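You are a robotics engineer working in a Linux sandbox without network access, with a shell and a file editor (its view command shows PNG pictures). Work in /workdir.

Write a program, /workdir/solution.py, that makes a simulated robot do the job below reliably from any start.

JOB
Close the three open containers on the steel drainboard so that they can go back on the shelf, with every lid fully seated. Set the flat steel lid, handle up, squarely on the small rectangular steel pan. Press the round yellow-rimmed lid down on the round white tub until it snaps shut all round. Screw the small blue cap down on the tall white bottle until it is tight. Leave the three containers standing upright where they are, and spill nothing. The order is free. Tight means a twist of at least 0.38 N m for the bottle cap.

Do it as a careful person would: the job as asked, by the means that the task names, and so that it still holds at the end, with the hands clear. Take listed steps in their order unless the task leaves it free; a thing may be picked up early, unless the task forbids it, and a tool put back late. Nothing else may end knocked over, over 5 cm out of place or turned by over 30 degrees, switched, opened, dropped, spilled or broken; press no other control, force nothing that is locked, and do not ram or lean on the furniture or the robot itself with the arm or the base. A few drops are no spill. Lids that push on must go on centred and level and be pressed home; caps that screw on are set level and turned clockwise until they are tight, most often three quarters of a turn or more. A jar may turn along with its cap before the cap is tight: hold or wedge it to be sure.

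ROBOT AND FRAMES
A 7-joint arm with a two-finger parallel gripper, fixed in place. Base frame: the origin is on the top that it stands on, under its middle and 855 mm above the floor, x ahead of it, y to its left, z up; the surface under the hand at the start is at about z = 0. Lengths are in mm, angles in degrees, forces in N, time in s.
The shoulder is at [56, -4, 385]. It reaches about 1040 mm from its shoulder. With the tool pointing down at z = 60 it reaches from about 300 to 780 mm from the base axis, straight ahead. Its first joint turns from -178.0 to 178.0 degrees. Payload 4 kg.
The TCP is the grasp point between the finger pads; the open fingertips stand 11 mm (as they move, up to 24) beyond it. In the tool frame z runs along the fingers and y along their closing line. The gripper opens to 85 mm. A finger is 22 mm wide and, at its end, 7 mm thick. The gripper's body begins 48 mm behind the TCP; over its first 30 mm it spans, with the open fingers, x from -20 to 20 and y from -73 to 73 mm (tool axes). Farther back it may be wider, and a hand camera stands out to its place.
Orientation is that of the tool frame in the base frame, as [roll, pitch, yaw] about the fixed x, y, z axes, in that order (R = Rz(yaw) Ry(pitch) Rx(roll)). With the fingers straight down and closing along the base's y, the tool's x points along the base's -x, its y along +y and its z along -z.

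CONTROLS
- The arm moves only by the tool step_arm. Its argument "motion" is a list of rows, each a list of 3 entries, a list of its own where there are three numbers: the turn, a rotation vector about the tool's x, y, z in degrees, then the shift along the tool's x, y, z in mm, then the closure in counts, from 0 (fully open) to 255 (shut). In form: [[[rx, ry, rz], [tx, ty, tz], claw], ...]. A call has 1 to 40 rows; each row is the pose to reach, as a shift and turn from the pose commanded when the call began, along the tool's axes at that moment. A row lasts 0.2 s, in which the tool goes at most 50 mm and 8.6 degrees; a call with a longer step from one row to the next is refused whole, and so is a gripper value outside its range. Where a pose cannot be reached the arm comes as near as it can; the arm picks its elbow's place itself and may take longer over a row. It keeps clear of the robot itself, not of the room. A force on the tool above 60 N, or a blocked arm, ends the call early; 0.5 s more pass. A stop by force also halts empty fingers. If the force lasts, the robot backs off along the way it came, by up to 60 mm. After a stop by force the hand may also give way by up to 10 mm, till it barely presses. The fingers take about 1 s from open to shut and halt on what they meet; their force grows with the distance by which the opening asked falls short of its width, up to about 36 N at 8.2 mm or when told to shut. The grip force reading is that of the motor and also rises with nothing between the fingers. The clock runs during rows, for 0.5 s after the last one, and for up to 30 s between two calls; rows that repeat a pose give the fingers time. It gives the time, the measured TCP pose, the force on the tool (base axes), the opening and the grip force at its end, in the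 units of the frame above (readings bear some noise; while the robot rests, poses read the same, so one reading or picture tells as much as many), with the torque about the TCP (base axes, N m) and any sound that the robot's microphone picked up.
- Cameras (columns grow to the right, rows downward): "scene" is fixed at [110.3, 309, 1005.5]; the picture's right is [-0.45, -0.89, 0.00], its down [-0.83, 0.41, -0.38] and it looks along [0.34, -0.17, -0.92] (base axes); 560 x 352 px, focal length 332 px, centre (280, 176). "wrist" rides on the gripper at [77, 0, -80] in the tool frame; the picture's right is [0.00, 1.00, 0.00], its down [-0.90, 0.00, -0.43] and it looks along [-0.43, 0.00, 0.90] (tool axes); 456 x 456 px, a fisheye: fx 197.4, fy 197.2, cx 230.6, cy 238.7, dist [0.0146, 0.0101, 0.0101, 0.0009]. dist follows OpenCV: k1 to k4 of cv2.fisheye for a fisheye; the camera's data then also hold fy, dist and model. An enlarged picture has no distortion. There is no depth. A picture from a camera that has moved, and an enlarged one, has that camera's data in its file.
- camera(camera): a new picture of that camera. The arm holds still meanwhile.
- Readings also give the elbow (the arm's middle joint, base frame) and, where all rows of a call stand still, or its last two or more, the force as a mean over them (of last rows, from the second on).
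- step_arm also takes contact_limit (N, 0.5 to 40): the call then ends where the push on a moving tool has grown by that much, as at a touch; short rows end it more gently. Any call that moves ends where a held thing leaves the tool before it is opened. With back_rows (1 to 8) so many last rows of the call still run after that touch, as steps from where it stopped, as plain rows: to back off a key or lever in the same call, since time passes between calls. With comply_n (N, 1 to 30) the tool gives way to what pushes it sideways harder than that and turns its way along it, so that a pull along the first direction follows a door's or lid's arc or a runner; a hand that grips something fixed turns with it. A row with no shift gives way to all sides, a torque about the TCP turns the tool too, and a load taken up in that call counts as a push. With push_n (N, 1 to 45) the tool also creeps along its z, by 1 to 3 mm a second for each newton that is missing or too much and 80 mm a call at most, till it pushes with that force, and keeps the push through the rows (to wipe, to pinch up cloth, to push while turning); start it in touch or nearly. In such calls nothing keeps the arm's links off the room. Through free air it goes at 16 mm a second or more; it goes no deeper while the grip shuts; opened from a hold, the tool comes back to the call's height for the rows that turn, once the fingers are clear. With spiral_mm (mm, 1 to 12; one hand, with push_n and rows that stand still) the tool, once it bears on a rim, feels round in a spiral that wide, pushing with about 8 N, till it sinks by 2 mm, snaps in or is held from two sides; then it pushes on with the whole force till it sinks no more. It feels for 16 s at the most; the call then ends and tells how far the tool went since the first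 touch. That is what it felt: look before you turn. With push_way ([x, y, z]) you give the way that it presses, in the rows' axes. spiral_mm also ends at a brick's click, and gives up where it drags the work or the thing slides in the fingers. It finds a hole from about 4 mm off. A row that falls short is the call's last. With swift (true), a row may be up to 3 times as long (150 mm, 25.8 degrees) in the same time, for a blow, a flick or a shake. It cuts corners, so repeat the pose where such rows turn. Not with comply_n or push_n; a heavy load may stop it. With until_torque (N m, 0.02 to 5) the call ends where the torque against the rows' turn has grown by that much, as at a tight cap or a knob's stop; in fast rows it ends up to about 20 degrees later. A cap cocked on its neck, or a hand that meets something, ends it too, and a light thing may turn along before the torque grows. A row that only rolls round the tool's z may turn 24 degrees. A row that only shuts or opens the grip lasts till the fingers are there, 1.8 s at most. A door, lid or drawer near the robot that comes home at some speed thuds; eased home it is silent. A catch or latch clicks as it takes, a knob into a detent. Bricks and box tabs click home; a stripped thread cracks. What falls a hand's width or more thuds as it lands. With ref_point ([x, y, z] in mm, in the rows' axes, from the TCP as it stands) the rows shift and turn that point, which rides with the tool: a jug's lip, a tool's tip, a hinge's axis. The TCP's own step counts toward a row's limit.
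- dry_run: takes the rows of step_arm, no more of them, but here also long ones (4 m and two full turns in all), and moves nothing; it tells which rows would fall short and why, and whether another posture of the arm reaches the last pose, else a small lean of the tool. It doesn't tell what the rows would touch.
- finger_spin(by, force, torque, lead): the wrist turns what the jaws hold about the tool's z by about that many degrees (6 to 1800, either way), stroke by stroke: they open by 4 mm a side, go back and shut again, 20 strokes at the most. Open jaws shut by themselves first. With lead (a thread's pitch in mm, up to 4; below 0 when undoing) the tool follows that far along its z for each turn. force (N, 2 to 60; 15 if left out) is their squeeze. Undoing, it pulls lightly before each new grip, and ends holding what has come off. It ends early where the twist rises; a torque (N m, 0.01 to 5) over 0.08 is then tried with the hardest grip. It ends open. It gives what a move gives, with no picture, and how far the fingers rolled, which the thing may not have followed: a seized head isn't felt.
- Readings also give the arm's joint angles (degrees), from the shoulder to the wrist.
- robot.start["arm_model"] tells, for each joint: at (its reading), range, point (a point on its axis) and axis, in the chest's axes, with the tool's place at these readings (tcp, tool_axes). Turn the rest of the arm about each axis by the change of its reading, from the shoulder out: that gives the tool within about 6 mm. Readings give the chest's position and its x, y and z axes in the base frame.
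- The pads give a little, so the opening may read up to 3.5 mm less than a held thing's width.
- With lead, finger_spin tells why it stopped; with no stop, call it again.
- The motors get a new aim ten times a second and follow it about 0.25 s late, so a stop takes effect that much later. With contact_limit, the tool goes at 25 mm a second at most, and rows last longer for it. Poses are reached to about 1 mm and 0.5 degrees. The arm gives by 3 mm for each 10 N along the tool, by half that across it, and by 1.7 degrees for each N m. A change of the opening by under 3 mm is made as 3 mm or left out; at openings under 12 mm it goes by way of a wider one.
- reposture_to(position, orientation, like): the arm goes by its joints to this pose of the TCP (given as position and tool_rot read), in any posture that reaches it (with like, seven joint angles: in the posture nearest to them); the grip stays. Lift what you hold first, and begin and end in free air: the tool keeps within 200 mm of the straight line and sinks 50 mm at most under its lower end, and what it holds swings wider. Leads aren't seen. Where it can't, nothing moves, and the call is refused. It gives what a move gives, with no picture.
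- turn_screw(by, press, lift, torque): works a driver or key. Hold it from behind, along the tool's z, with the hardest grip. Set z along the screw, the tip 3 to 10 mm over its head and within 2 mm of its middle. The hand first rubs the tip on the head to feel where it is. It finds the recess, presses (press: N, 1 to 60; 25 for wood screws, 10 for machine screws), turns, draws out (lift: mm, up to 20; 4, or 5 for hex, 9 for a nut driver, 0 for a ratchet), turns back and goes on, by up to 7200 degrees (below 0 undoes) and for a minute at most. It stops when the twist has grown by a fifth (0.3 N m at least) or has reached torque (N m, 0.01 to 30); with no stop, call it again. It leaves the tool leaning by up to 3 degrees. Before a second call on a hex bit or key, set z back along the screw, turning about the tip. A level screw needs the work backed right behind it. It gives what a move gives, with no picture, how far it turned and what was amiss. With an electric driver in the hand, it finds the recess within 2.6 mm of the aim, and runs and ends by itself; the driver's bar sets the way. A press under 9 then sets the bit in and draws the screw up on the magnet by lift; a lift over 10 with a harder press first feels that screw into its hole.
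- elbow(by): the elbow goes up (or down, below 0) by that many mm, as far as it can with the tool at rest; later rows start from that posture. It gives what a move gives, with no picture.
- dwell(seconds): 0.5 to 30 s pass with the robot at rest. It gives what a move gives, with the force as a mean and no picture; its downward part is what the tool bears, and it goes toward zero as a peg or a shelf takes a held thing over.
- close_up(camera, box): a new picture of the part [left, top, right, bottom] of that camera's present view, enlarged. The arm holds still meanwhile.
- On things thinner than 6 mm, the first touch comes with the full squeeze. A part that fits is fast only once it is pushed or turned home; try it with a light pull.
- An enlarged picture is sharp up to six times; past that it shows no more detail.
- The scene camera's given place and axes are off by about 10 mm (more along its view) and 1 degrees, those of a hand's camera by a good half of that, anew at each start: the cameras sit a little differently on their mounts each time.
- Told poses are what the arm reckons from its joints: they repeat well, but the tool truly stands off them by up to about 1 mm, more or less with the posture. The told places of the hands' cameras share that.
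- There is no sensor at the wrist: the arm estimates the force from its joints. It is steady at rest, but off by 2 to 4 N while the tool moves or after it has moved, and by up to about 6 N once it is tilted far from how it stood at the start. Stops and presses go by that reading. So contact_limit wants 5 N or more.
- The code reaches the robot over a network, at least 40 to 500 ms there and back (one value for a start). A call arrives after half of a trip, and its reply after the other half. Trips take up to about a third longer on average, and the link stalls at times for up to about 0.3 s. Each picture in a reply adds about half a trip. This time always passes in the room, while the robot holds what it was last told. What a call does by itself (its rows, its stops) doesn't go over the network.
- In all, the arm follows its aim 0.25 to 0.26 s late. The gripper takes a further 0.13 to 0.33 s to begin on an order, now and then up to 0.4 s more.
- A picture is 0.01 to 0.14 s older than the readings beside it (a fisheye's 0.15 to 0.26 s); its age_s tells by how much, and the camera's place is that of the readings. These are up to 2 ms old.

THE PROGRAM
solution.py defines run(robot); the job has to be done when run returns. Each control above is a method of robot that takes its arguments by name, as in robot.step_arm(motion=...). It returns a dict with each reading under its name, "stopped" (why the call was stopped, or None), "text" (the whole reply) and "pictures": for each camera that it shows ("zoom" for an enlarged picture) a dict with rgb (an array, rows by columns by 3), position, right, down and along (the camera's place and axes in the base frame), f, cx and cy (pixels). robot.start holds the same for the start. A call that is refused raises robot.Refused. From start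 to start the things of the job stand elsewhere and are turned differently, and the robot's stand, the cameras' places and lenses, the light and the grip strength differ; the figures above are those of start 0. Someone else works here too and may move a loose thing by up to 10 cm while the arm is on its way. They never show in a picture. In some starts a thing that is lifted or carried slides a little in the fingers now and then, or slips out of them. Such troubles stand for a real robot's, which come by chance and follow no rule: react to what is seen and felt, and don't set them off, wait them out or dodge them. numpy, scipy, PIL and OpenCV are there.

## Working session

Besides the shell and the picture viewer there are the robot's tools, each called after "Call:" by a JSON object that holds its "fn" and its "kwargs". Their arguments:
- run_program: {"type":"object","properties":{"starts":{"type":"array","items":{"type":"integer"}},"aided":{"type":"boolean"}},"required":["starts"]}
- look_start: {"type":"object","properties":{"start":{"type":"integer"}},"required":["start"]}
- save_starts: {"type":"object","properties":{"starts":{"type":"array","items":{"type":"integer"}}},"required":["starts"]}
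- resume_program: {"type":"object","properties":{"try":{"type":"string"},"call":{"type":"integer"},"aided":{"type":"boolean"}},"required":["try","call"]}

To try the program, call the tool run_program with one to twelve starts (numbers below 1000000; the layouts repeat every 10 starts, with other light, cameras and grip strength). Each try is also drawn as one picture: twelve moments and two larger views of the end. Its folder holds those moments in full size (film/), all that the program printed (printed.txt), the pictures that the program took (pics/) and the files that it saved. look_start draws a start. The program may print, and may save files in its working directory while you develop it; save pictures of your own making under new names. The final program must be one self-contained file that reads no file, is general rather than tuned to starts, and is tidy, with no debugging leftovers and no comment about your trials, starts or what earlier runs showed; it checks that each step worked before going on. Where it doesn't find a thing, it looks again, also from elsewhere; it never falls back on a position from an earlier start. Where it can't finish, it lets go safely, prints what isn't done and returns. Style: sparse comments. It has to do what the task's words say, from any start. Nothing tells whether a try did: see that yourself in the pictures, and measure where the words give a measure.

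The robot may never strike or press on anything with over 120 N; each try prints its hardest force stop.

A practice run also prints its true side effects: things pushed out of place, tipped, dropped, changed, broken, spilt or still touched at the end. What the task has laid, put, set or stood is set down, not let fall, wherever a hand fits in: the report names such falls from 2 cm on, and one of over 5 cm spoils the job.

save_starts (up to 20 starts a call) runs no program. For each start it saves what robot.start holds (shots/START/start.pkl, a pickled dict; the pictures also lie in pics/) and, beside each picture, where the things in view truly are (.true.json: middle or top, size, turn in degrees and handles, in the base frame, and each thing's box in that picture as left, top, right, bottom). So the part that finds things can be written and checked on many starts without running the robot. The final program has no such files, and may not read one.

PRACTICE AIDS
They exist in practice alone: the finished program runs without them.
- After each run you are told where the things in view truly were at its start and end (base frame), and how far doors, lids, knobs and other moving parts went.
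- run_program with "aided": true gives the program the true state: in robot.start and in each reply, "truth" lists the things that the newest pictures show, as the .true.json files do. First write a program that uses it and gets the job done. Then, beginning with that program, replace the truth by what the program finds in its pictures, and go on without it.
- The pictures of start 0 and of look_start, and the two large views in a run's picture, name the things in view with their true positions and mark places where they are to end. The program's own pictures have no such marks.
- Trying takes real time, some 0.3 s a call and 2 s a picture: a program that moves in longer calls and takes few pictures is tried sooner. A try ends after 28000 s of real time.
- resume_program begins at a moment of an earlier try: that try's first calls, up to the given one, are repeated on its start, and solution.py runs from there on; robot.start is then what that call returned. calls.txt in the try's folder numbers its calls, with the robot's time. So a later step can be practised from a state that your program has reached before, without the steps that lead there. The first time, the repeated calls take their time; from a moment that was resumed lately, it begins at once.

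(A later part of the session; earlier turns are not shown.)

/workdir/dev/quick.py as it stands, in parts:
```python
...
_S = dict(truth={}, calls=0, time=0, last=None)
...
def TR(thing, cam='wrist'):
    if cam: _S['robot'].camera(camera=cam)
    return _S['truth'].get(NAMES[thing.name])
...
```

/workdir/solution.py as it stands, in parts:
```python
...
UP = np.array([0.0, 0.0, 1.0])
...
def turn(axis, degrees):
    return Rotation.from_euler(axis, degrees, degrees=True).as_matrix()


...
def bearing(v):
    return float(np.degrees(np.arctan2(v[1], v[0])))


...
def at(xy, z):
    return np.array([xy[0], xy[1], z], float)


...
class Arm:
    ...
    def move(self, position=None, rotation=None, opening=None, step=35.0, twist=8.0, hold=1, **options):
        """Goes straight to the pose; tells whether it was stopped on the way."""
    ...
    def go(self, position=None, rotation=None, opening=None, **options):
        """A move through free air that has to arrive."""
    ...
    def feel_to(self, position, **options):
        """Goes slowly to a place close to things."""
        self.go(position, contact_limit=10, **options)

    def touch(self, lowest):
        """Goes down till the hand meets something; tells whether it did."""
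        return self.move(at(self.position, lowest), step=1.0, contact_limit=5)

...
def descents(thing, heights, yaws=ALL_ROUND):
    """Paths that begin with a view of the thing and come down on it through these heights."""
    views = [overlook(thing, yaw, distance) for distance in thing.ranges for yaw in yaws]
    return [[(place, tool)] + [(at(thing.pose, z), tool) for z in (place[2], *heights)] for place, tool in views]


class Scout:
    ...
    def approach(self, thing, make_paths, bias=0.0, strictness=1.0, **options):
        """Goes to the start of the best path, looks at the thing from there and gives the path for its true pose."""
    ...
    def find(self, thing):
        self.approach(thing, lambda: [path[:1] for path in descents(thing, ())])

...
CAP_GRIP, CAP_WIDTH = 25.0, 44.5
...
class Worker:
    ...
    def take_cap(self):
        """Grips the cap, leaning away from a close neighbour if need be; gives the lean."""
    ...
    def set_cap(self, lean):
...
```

Call:
{"fn": "run_program", "kwargs": {"starts": [1,2,3,4,5,8], "aided": true}}

```text
start 1: the program ran to its end; ended at 195 s after 124 calls; force stops 1, the hardest at 60 N; side effects: detergent bottle/cap tipped; detergent bottle was pushed out of place; picture: runs/025_start1/film.png
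truly, at the start (base frame, mm): steel pan lid middle [184.0, 315.0, 18.0], turned -96.0 degrees; sixth size steel pan middle [520.0, 347.0, 33.0], turned 23.0 degrees; soda crystals tub middle [597.0, 137.0, 54.0], turned 22.0 degrees; pot detergent bottle middle [346.0, 81.0, 119.0], turned -157.0 degrees
truly, at the end (base frame, mm): steel pan lid middle [184.0, 315.0, 18.0], turned -96.0 degrees; sixth size steel pan middle [520.0, 347.0, 33.0], turned 23.0 degrees; soda crystals tub middle [597.0, 137.0, 54.0], turned 22.0 degrees; pot detergent bottle middle [371.0, 77.0, 119.0], turned 91.0 degrees; bottle cap middle [354.0, 83.0, 232.0], turned -9.0 degrees; lid middle [400.0, -108.0, 5.0], turned -90.0 degrees
truly, parts that move: left swing spout turns from -70 (shut) to 70 (open) degrees: -38 at the start, -38 to -38 on the way, -38 at the end
grip 30.6 47.6 turned 0 bot -157 [346.0, 81.0] cap -105 [349.0, 85.0, 238.0] w 47.6 hand -75
p10 [0.01] [-2.3  0.4  7. ] [ 0.6  0.  -0.2] turned 84 bot 177 [346.0, 90.0] cap 145 [349.0, 85.0, 237.0] w 47.6 hand 175
p10 [-0.07] [1.3 0.1 8.5] [ 1.4  0.4 -1.2] turned 152 bot 137 [357.0, 84.0] cap 37 [351.0, 85.0, 238.0] w 44.7 hand 175
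W 30 touch [357.6  84.  269.9] [0.3 0.5 0.5] turned 151 bot 137 [357.0, 84.0] cap 38 [351.0, 86.0, 238.0] w 29.9 hand -75
pushed [ 1.3 -2.5 -7.8] [-5.  -3.8 36.1] turned 151 bot 137 [359.0, 85.0] cap 38 [352.0, 85.0, 237.0] w 32.8 hand -75
eased [ 0.2 -3.  -9. ] [-5.5 -4.  42.4]
eased [-2.  -4.3 -9. ] [-5.4 -1.8 44.2]
p44 [0.28] [-1.6  4.5 42.4] [ 0.1 -1.2 -9. ] turned 152 bot 127 [361.0, 87.0] cap 27 [351.0, 87.0, 237.0] w 33.5 hand -86
p44 [0.42] [ 2.3  2.8 42.8] [ 1.  -2.6 -9. ] turned 155 bot 119 [363.0, 84.0] cap 16 [353.0, 86.0, 237.0] w 34.1 hand -98
p44 [0.41] [ 1.   4.1 44.5] [ 1.2 -2.8 -8.9] turned 161 bot 113 [363.0, 82.0] cap 4 [354.0, 86.0, 237.0] w 34.1 hand -110
  [111] step_arm [] stopped in row 1: the force on the tool passed its limit at 60 N (the readings are from after the stop); the c [358.0, 80.0, 262.0] 31.2
p44 [0.06] [-1.8 -1.2  5.3] [ 0.4 -4.  -7.9] turned 162 bot 108 [364.0, 80.0] cap -2 [354.0, 85.0, 236.0] w 31.2 hand -116
p44 [0.12] [ 0.6  2.6 27.2] [ 5.7 -3.1 -8.4] turned 164 bot 98 [369.0, 80.0] cap -14 [360.0, 87.0, 236.0] w 32.0 hand -127
p44 [0.28] [ 1.7  3.2 40.5] [ 8.8 -4.5 -9.1] turned 167 bot 91 [371.0, 77.0] cap -24 [363.0, 85.0, 236.0] w 33.5 hand -139
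undo [0.05] [-1.7 -2.3 41.2] turned 160 bot 91 [371.0, 77.0] cap -17 [361.0, 84.0, 235.0] w 35.9 hand -128
undo [0.05] [-3.1 -5.3 41.1] turned 148 bot 91 [371.0, 77.0] cap -5 [359.0, 81.0, 234.0] w 38.5 hand -116
  [121] step_arm [] stopped in row 4: the held thing left the tool; the commanded pose is now the measured one [360.3, 79.1, 268.0] 25.2
up turned 152 bot 91 [371.0, 77.0] cap -9 [354.0, 83.0, 232.0] w 25.2 hand -116
calls 122 time 195.0

start 2: the program ran to its end; ended at 153 s after 105 calls; force stops 0; side effects: detergent bottle/cap is still touched; picture: runs/025_start2/film.png
truly, at the start (base frame, mm): steel pan lid middle [244.0, 455.0, 18.0], turned -101.0 degrees; sixth size steel pan middle [564.0, 412.0, 33.0], turned 114.0 degrees; soda crystals tub middle [445.0, 181.0, 54.0], turned 57.0 degrees; pot detergent bottle middle [581.0, 68.0, 119.0], turned -91.0 degrees; bottle cap middle [280.0, 230.0, 9.0], turned -90.0 degrees
truly, at the end (base frame, mm): steel pan lid middle [244.0, 455.0, 18.0], turned -101.0 degrees; sixth size steel pan middle [564.0, 412.0, 33.0], turned 114.0 degrees; soda crystals tub middle [445.0, 181.0, 54.0], turned 57.0 degrees; pot detergent bottle middle [581.0, 64.0, 120.0], turned -99.0 degrees; bottle cap middle [580.0, 62.0, 233.0], turned -74.0 degrees; lid middle [400.0, 29.0, 5.0], turned -90.0 degrees; left mixer hot tap middle [635.0, -280.0, 158.0], turned to 0.0 degrees (shut 0.0, open 120.0); left swing spout middle [573.0, -332.0, 201.0], turned to -38.0 degrees (shut -70.0, open 70.0)
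truly, parts that move: left mixer hot tap turns from 0 (shut) to 120 (open) degrees: 0 at the start, 0 to 0 on the way, 0 at the end; left swing spout turns from -70 (shut) to 70 (open) degrees: -38 at the start, -38 to -38 on the way, -38 at the end
grip 25.0 44.9 turned 0 bot -91 [581.0, 69.0] cap -168 [581.0, 69.0, 235.0] w 44.9 hand 30
p10 [-0.03] [-0.2  1.2 10.2] [ 0.1 -0.2 -1.2] turned 110 bot -91 [581.0, 69.0] cap 82 [581.0, 69.0, 234.0] w 44.9 hand -80
p10 [0.14] [0.6 2.7 6.9] [ 1.2  1.  -1.3] turned 217 bot -94 [582.0, 70.0] cap -28 [582.0, 70.0, 233.0] w 44.4 hand -80
W 30 touch [582.4  69.7 265.1] [1.6 1.9 1.9] turned 217 bot -94 [582.0, 70.0] cap -28 [582.0, 70.0, 233.0] w 30.5 hand 30
pushed [2.2 1.3 0. ] [-5.3 -0.5 37.6] turned 217 bot -94 [583.0, 71.0] cap -28 [584.0, 71.0, 233.0] w 25.7 hand 30
eased [ 0.1  1.2 -0.7] [-5.2 -1.6 45. ]
eased [-0.3  1.4 -1.2] [-1.4  0.6 44.4]
p44 [0.13] [ 0.9  0.3 37.6] [ 0.2  0.9 -4.9] turned 229 bot -94 [582.0, 71.0] cap -40 [582.0, 71.0, 233.0] w 45.1 hand 18
p44 [0.08] [-1.3  0.9 46.1] [ 0.1  0.9 -2.1] turned 241 bot -94 [582.0, 71.0] cap -52 [582.0, 71.0, 232.0] w 33.1 hand 6
p44 [0.25] [-0.6 -0.9 43.5] [ 0.1  0.5 -2.3] turned 252 bot -95 [582.0, 71.0] cap -64 [582.0, 71.0, 232.0] w 33.1 hand -6
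p44 [0.16] [ 0.7 -1.5 41.9] [ 0.4 -1.  -2.3] turned 257 bot -95 [582.0, 71.0] cap -69 [582.0, 71.0, 232.0] w 32.4 hand -18
p44 [-0.09] [ 5.1  2.9 17.8] [  0.4  -0.4 -16.2] turned 257 bot -95 [582.0, 71.0] cap -69 [581.0, 71.0, 232.0] w 64.3 hand -30
p44 [0.13] [ 1.  -0.7  6.2] [ -3.4  -1.5 -34.3] turned 258 bot -102 [579.0, 68.0] cap -77 [579.0, 68.0, 232.0] w 87.6 hand -42
undo [-0.2] [ 2.5  1.3 20. ] turned 257 bot -101 [580.0, 68.0] cap -75 [580.0, 68.0, 232.0] w 88.1 hand -30
undo [-0.23] [ 0.5 -0.3 26.8] turned 258 bot -97 [581.0, 67.0] cap -72 [581.0, 67.0, 232.0] w 88.1 hand -18
  [104] step_arm [] stopped in row 6: the held thing left the tool; the commanded pose is now the measured one [580.3, 69.4, 255.6] 36.0
up turned 258 bot -99 [581.0, 64.0] cap -74 [580.0, 62.0, 233.0] w 36.0 hand -18
calls 105 time 152.5

start 3: the program ran to its end; ended at 186 s after 122 calls; force stops 0; side effects: none; picture: runs/025_start3/film.png
truly, at the start (base frame, mm): steel pan lid middle [197.0, 435.0, 18.0], turned -126.0 degrees; sixth size steel pan middle [535.0, 425.0, 33.0], turned 176.0 degrees; soda crystals tub middle [428.0, 129.0, 54.0], turned 135.0 degrees; pot detergent bottle middle [558.0, -62.0, 119.0], turned -177.0 degrees
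truly, at the end (base frame, mm): steel pan lid middle [197.0, 435.0, 18.0], turned -126.0 degrees; sixth size steel pan middle [535.0, 425.0, 33.0], turned 176.0 degrees; soda crystals tub middle [428.0, 129.0, 54.0], turned 135.0 degrees; pot detergent bottle middle [562.0, -57.0, 119.0], turned 163.0 degrees; bottle cap middle [562.0, -57.0, 232.0], turned -132.0 degrees; left mixer hot tap middle [635.0, -280.0, 158.0], turned to 0.0 degrees (shut 0.0, open 120.0); left swing spout middle [573.0, -332.0, 201.0], turned to -38.0 degrees (shut -70.0, open 70.0); lid middle [437.0, -20.0, 5.0], turned -90.0 degrees
truly, parts that move: left swing spout turns from -70 (shut) to 70 (open) degrees: -38 at the start, -38 to -38 on the way, -38 at the end; left mixer hot tap turns from 0 (shut) to 120 (open) degrees: 0 at the start, 0 to 0 on the way, 0 at the end; left mixer cold tap turns from 0 (shut) to 120 (open) degrees: 0 at the start, 0 to 0 on the way, 0 at the end
grip 35.8 44.8 turned 0 bot -177 [557.0, -62.0] cap 150 [557.0, -62.0, 235.0] w 44.8 hand -15
p10 [0.15] [-2.   0.4  7.8] [ 0.2  0.  -1.1] turned 110 bot -177 [557.0, -62.0] cap 40 [557.0, -62.0, 234.0] w 44.8 hand -125
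p10 [0.14] [-3.3  0.2  9.2] [ 0.2  0.  -0.6] turned 218 bot -178 [557.0, -62.0] cap -69 [557.0, -62.0, 233.0] w 44.8 hand -125
W 30 touch [557.1 -62.1 265.3] [-0.7  0.8 -0.4] turned 219 bot -178 [557.0, -62.0] cap -70 [557.0, -62.0, 233.0] w 30.5 hand -15
pushed [ 2.3 -0.1 -0.5] [-7.7 -0.8 37.2] turned 219 bot -178 [558.0, -62.0] cap -70 [559.0, -61.0, 233.0] w 29.7 hand -15
eased [ 0.2  0.  -1.2] [-6.7  0.1 42.9]
eased [-0.1 -0.4 -1.9] [ 0.5 -1.9 42.3]
p44 [0.02] [ 0.7 -3.  41.9] [-0.6 -1.  -2.2] turned 231 bot -178 [557.0, -62.0] cap -82 [557.0, -62.0, 232.0] w 34.7 hand -27
p44 [0.13] [-1.9 -2.8 39.5] [-1.1 -1.3 -2.5] turned 242 bot -178 [557.0, -62.0] cap -93 [557.0, -62.0, 232.0] w 35.3 hand -39
p44 [0.41] [-2.7 -4.3 43.1] [-1.3 -1.2 -1.3] turned 254 bot -178 [557.0, -62.0] cap -105 [557.0, -62.0, 232.0] w 28.3 hand -50
p44 [0.54] [-6.9 -1.4 45. ] [-1.3  0.3 -1.6] turned 260 bot 177 [558.0, -60.0] cap -116 [558.0, -60.0, 232.0] w 28.3 hand -62
p44 [0.43] [-2.   2.  44.8] [ 0.2  2.  -1.6] turned 262 bot 168 [561.0, -58.0] cap -127 [561.0, -58.0, 232.0] w 28.3 hand -74
p44 [0.27] [ 4.2  2.4 36.2] [ 2.8  1.6 -5.4] turned 263 bot 158 [563.0, -59.0] cap -138 [563.0, -59.0, 232.0] w 44.5 hand -86
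undo [-0.28] [ 2.6  0.3 42.9] turned 262 bot 158 [563.0, -59.0] cap -137 [563.0, -59.0, 232.0] w 32.8 hand -76
undo [-0.34] [ 5.6  0.4 43.6] turned 263 bot 163 [562.0, -57.0] cap -133 [562.0, -57.0, 232.0] w 34.7 hand -64
  [121] step_arm [] stopped in row 6: the held thing left the tool; the commanded pose is now the measured one [551.0, -61.6, 274.1] 34.4
up turned 262 bot 163 [562.0, -57.0] cap -132 [562.0, -57.0, 232.0] w 34.4 hand -63
calls 122 time 186.1

start 4: the program ran to its end; ended at 149 s after 107 calls; force stops 0; side effects: detergent bottle/cap is still touched; picture: runs/025_start4/film.png
truly, at the start (base frame, mm): steel pan lid middle [180.0, 363.0, 18.0], turned 3.0 degrees; sixth size steel pan middle [450.0, 437.0, 33.0], turned -117.0 degrees; soda crystals tub middle [418.0, 172.0, 54.0], turned -2.0 degrees; pot detergent bottle middle [550.0, 43.0, 119.0], turned -61.0 degrees
truly, at the end (base frame, mm): steel pan lid middle [180.0, 363.0, 18.0], turned 3.0 degrees; sixth size steel pan middle [450.0, 437.0, 33.0], turned -117.0 degrees; soda crystals tub middle [418.0, 172.0, 54.0], turned -2.0 degrees; pot detergent bottle middle [551.0, 43.0, 119.0], turned -61.0 degrees; bottle cap middle [551.0, 43.0, 232.0], turned -67.0 degrees; lid middle [400.0, 9.0, 5.0], turned -90.0 degrees; left mixer hot tap middle [635.0, -280.0, 158.0], turned to 0.0 degrees (shut 0.0, open 120.0); left swing spout middle [573.0, -332.0, 201.0], turned to -38.0 degrees (shut -70.0, open 70.0)
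truly, parts that move: left mixer hot tap turns from 0 (shut) to 120 (open) degrees: 0 at the start, 0 to 0 on the way, 0 at the end; left swing spout turns from -70 (shut) to 70 (open) degrees: -38 at the start, -38 to -38 on the way, -38 at the end
grip 29.9 44.9 turned 0 bot -61 [551.0, 44.0] cap -170 [551.0, 44.0, 235.0] w 44.9 hand 30
p10 [-0.01] [-0.7 -0.6  8.9] [ 0.1 -0.2 -1. ] turned 110 bot -61 [551.0, 44.0] cap 80 [551.0, 44.0, 234.0] w 44.9 hand -80
p10 [-0.02] [-2.1 -0.2 10. ] [ 0.2 -0.5 -1.1] turned 220 bot -61 [551.0, 44.0] cap -30 [551.0, 44.0, 233.0] w 44.5 hand -80
W 30 touch [550.8  44.  264.6] [ 0.5 -1.6 -0.2] turned 219 bot -62 [551.0, 44.0] cap -30 [551.0, 44.0, 233.0] w 30.4 hand 30
pushed [ 2.5  2.2 -2.9] [-5.7 -1.9 36.9] turned 221 bot -61 [552.0, 44.0] cap -31 [553.0, 44.0, 233.0] w 40.0 hand 29
eased [ 0.2  1.7 -5.3] [-4.4 -0.9 42.5]
eased [-0.3  1.8 -1.9] [-2.7  0.9 45.2]
p44 [-0.12] [-0.2 -0.1 41.5] [ 0.   1.5 -0.9] turned 233 bot -61 [551.0, 44.0] cap -43 [551.0, 44.0, 232.0] w 29.6 hand 18
p44 [-0.07] [-2.4 -0.4 42.9] [ 0.6  1.2 -3.7] turned 245 bot -61 [551.0, 44.0] cap -55 [551.0, 44.0, 232.0] w 40.8 hand 6
p44 [0.2] [ 0.7 -1.3 40.8] [ 0.8  1.  -2.4] turned 255 bot -62 [551.0, 44.0] cap -66 [551.0, 44.0, 232.0] w 34.5 hand -6
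p44 [0.02] [ 4.3 -2.1 13.7] [ -1.9  -1.4 -18.8] turned 257 bot -62 [551.0, 44.0] cap -68 [550.0, 44.0, 232.0] w 57.2 hand -18
p44 [-0.05] [ 1.2 -0.5  6.8] [ -3.9  -1.8 -33.4] turned 257 bot -67 [548.0, 43.0] cap -73 [548.0, 43.0, 232.0] w 78.8 hand -30
p44 [-0.05] [-0.6 -1.  12. ] [ -3.9  -1.8 -40.6] turned 257 bot -67 [548.0, 43.0] cap -73 [548.0, 43.0, 232.0] w 88.0 hand -43
undo [-0.08] [-0.8 -1.9 21.9] turned 257 bot -64 [550.0, 43.0] cap -70 [550.0, 43.0, 232.0] w 88.0 hand -31
undo [-0.51] [ 0.2 -3.  33.5] turned 257 bot -61 [551.0, 43.0] cap -67 [551.0, 43.0, 232.0] w 88.0 hand -20
  [105] step_arm [] stopped in row 7: the held thing left the tool; the commanded pose is now the measured one [547.0, 43.9, 247.9] 71.6
up turned 257 bot -61 [551.0, 43.0] cap -67 [551.0, 43.0, 232.0] w 71.6 hand -18
calls 106 time 149.1

start 5: the program ran to its end; ended at 175 s after 105 calls; force stops 0; side effects: none; picture: runs/025_start5/film.png
truly, at the start (base frame, mm): steel pan lid middle [205.0, 372.0, 18.0], turned 6.0 degrees; sixth size steel pan middle [433.0, 446.0, 33.0], turned 170.0 degrees; soda crystals tub middle [551.0, 271.0, 54.0], turned -6.0 degrees; pot detergent bottle middle [569.0, 41.0, 119.0], turned 168.0 degrees
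truly, at the end (base frame, mm): steel pan lid middle [205.0, 372.0, 18.0], turned 6.0 degrees; sixth size steel pan middle [433.0, 446.0, 33.0], turned 170.0 degrees; soda crystals tub middle [551.0, 271.0, 54.0], turned -6.0 degrees; pot detergent bottle middle [581.0, 48.0, 119.0], turned 142.0 degrees; bottle cap middle [581.0, 48.0, 232.0], turned -85.0 degrees; lid middle [400.0, 22.0, 5.0], turned -90.0 degrees
truly, parts that move: left mixer hot tap turns from 0 (shut) to 120 (open) degrees: 0 at the start, 0 to 0 on the way, 0 at the end; left swing spout turns from -70 (shut) to 70 (open) degrees: -38 at the start, -38 to -38 on the way, -38 at the end
grip 26.3 44.4 turned 0 bot 168 [570.0, 42.0] cap -165 [570.0, 42.0, 235.0] w 44.4 hand -15
p10 [0.01] [-0.3  1.   9.9] [-0.3 -0.2 -1.3] turned 109 bot 168 [570.0, 42.0] cap 86 [570.0, 42.0, 234.0] w 44.4 hand -125
p10 [0.07] [1.5 0.2 7.4] [ 1.6  1.5 -0.6] turned 214 bot 163 [572.0, 43.0] cap -24 [572.0, 43.0, 233.0] w 44.4 hand -125
W 30 touch [573.4  42.7 265.5] [ 0.6 -0.4  1.8] turned 215 bot 163 [573.0, 43.0] cap -25 [573.0, 43.0, 233.0] w 30.4 hand -15
pushed [ 2.4  0.6 -3.1] [-5.9 -2.  36.9] turned 215 bot 163 [574.0, 44.0] cap -25 [575.0, 44.0, 233.0] w 43.2 hand -15
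eased [ 0.4  0.4 -0.5] [-4.5 -1.1 42.3]
eased [ 0.2 -0.2 -0.2] [-2.  -1.2 44.6]
p44 [-0.04] [-1.9 -1.8 43.2] [-0.1 -0.5 -2.5] turned 226 bot 163 [573.0, 44.0] cap -36 [573.0, 44.0, 233.0] w 38.9 hand -27
p44 [-0.03] [-4.3 -2.5 44. ] [-0.5 -1.  -0.4] turned 238 bot 163 [573.0, 44.0] cap -48 [573.0, 44.0, 232.0] w 25.6 hand -39
p44 [0.28] [-3.  -3.1 40.9] [-1.3 -1.5 -4.7] turned 250 bot 163 [573.0, 44.0] cap -60 [573.0, 44.0, 232.0] w 44.4 hand -51
p44 [0.23] [-4.5 -0.4 40.8] [-0.9  0.5 -2.8] turned 256 bot 158 [574.0, 46.0] cap -71 [574.0, 46.0, 232.0] w 36.4 hand -62
p44 [0.12] [ 4.3  3.7 35.5] [ 2.8  2.7 -6.7] turned 257 bot 148 [579.0, 48.0] cap -82 [579.0, 48.0, 232.0] w 49.2 hand -74
p44 [0.34] [ 0.5  1.7 42.8] [ 4.2  2.2 -3. ] turned 260 bot 140 [582.0, 47.0] cap -93 [582.0, 47.0, 232.0] w 35.5 hand -86
undo [-0.29] [ 1.5  2.5 39.6] turned 256 bot 142 [581.0, 47.0] cap -87 [581.0, 47.0, 232.0] w 42.4 hand -75
undo [-0.18] [ 4.2  0.7 41.9] turned 255 bot 142 [581.0, 47.0] cap -86 [581.0, 47.0, 232.0] w 36.8 hand -64
  [104] step_arm [] stopped in row 6: the held thing left the tool; the commanded pose is now the measured one [570.0, 41.9, 270.8] 30.0
up turned 254 bot 142 [581.0, 48.0] cap -85 [581.0, 48.0, 232.0] w 30.0 hand -63
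calls 105 time 174.8

start 8: the program ran to its end; ended at 161 s after 109 calls; force stops 0; side effects: detergent bottle/cap is still touched; picture: runs/025_start8/film.png
truly, at the start (base frame, mm): steel pan lid middle [391.0, 233.0, 18.0], turned 10.0 degrees; sixth size steel pan middle [633.0, -90.0, 33.0], turned 130.0 degrees; soda crystals tub middle [457.0, -180.0, 54.0], turned -111.0 degrees; pot detergent bottle middle [374.0, -366.0, 119.0], turned 30.0 degrees
truly, at the end (base frame, mm): steel pan lid middle [391.0, 233.0, 18.0], turned 10.0 degrees; sixth size steel pan middle [633.0, -90.0, 33.0], turned 130.0 degrees; soda crystals tub middle [457.0, -180.0, 54.0], turned -111.0 degrees; pot detergent bottle middle [377.0, -367.0, 119.0], turned 24.0 degrees; bottle cap middle [377.0, -367.0, 232.0], turned -113.0 degrees; lid middle [265.0, -293.0, 5.0], turned -135.0 degrees; left mixer hot tap middle [216.0, -612.0, 158.0], turned to 0.0 degrees (shut 0.0, open 120.0); left swing spout middle [136.0, -605.0, 201.0], turned to -38.0 degrees (shut -70.0, open 70.0)
truly, parts that move: left mixer hot tap turns from 0 (shut) to 120 (open) degrees: 0 at the start, 0 to 0 on the way, 0 at the end; left swing spout turns from -70 (shut) to 70 (open) degrees: -38 at the start, -38 to -38 on the way, -38 at the end; left mixer cold tap turns from 0 (shut) to 120 (open) degrees: 0 at the start, 0 to 0 on the way, 0 at the end
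grip 31.1 44.4 turned 0 bot 30 [374.0, -367.0] cap 154 [375.0, -367.0, 235.0] w 44.4 hand 75
p10 [0.09] [0.4 2.4 8.6] [ 1.5  0.5 -1.1] turned 106 bot 26 [376.0, -367.0] cap 44 [376.0, -367.0, 234.0] w 44.4 hand -35
p10 [0.06] [-1.7  1.3 11. ] [ 0.2  0.9 -0.9] turned 215 bot 25 [376.0, -367.0] cap -66 [376.0, -367.0, 233.0] w 44.4 hand -35
W 30 touch [ 376.6 -366.7  265. ] [-2.2 -1.5  0.3] turned 215 bot 25 [377.0, -367.0] cap -66 [377.0, -367.0, 233.0] w 29.5 hand 75
pushed [ 1.1 -0.5 -0.3] [-7.1  3.1 37. ] turned 215 bot 25 [377.0, -367.0] cap -66 [378.0, -367.0, 233.0] w 28.8 hand 75
eased [-1.3  0.1 -0.5] [-5.2  0.9 44.7]
eased [-1.9  0.4 -1. ] [-1.4  0.9 45.2]
p44 [-0.11] [-3.4  2.9 46.2] [-2.4  0.9 -1.5] turned 227 bot 25 [377.0, -367.0] cap -78 [377.0, -367.0, 232.0] w 31.9 hand 63
p44 [-0.09] [-0.6  0.6 36.2] [-1.8  0.8 -3.2] turned 239 bot 25 [377.0, -367.0] cap -90 [377.0, -367.0, 232.0] w 39.1 hand 51
p44 [0.01] [-0.1  2.3 45.5] [-1.9  1.2 -1.4] turned 250 bot 25 [377.0, -367.0] cap -101 [377.0, -367.0, 232.0] w 29.3 hand 39
p44 [0.12] [ 0.7  0.9 45.5] [-0.8  0.5 -0.8] turned 259 bot 24 [377.0, -367.0] cap -111 [377.0, -367.0, 232.0] w 23.5 hand 27
p44 [0.49] [ 0.   0.7 41.2] [-0.3  0.4 -2.7] turned 261 bot 24 [377.0, -367.0] cap -113 [377.0, -367.0, 232.0] w 32.4 hand 16
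p44 [0.24] [ 1.3 -4.2 41.4] [ 0.3 -1.4 -4.8] turned 261 bot 24 [377.0, -367.0] cap -113 [377.0, -367.0, 232.0] w 38.4 hand 4
undo [-0.21] [-1.1 -2.3 39.3] turned 261 bot 24 [377.0, -367.0] cap -113 [377.0, -367.0, 232.0] w 37.2 hand 14
undo [0.01] [ 0.8 -3.2 21.8] turned 261 bot 24 [376.0, -366.0] cap -113 [375.0, -364.0, 233.0] w 52.1 hand 27
  [108] step_arm [] stopped in row 4: the held thing left the tool; the commanded pose is now the measured one [370.9, -366.0, 263.1] 31.2
up turned 261 bot 24 [377.0, -367.0] cap -113 [377.0, -367.0, 232.0] w 31.2 hand 27
calls 109 time 160.8
```

```bash
cd /workdir; cat > dev/x3.py <<'EOF'
def experiment(w, robot):
    arm, cap, bottle = w.arm, w.cap, w.bottle
    w.scout.find(bottle); w.set_cap(w.take_cap())
    height = cap.foot + CAP_GRIP - 2
    def paths():
        return [path + [(path[-1][0], path[-1][1] @ turn("z", a)) for a in (60, 120)] for path in descents(cap, (height + 30, height))]
    path = w.scout.approach(cap, paths, skip=[cap, bottle])
    arm.go(*path[1]); arm.go(*path[2], step=15)
    r0 = []
    def rel():
        c, b = TR(cap), TR(bottle, None); r = c['yaw'] - b['yaw']; r0.append(r)
        return f"turned {(r0[0] - r) % 360:.0f} bot {b['yaw']:.0f} {b['centre'][:2]} cap {c['yaw']:.0f} {c['centre']} w {arm.width} hand {bearing(arm.rotation[:, 0]):.0f}"
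    def stroke(by, n, **k):
        out = []; t = _S['time']
        for _ in range(n):
            arm.move(rotation=arm.rotation @ turn('z', by), hold=0, **k); out.append(round(float(arm.torque[2]), 2))
        return out, round(_S['time'] - t, 1)
    arm.feel_to(path[3][0], rotation=path[3][1]); arm.move(opening=0, hold=2); G = _S['last']['grasp_force']; print('grip', G, arm.width, rel())
    axis, tool = arm.position, arm.rotation
    for k in range(2):
        arm.move(hold=4, push_n=12); print('p12', stroke(115, 1, push_n=12, twist=20), arm.force, arm.position - axis, rel())
        arm.move(hold=4, push_n=1); arm.move(opening=60); b = TR(bottle)['centre']; arm.go(at(b, axis[2] - 1), tool, twist=20)
        arm.move(opening=0, hold=2)
    top = arm.position; P = min(44, 1.15 * G)
    arm.move(hold=12, push_n=P); print('pushed', P, arm.position - top, arm.force)
    for k in range(2):
        arm.move(arm.position + at(arm.force / 1.8, 0), hold=3, push_n=P); print('eased', arm.position - top, arm.force)
    arm.move(arm.position - 6 * UP, step=3, hold=1); print('more', arm.position - top, arm.force)
    print('B', stroke(48, 1, twist=23.9 + 0.05), arm.force, arm.position - top, rel())
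    print('B2', stroke(23, 1, twist=23.9), arm.force, arm.position - top, rel())
    arm.move(hold=10, push_n=1); print('relieved', arm.position - top, arm.force); arm.move(opening=60)
    b = TR(bottle)['centre']
    arm.go(at(b, 280), tool); arm.move(opening=0); arm.touch(255); top = arm.position; print('touch', top, arm.force, rel())
    arm.move(hold=12, push_n=44); print('pushed', arm.position - top, arm.force)
    for k in range(2):
        arm.move(arm.position + at(arm.force / 1.8, 0), hold=3, push_n=44); print('eased', arm.position - top, arm.force)
    print('A44', stroke(10, 4, twist=20), arm.force, arm.position - top, rel())
    arm.move(arm.position - 4 * UP, step=2, hold=1); print('more', arm.position - top, arm.force)
    print('A52', stroke(10, 4, twist=20), arm.force, arm.position - top, rel())
    arm.move(arm.position + 50 * UP, step=8); print('up', rel())
EOF
cat src/*.py dev/quick.py dev/x3.py > solution.py
```

```text
(no output)
```

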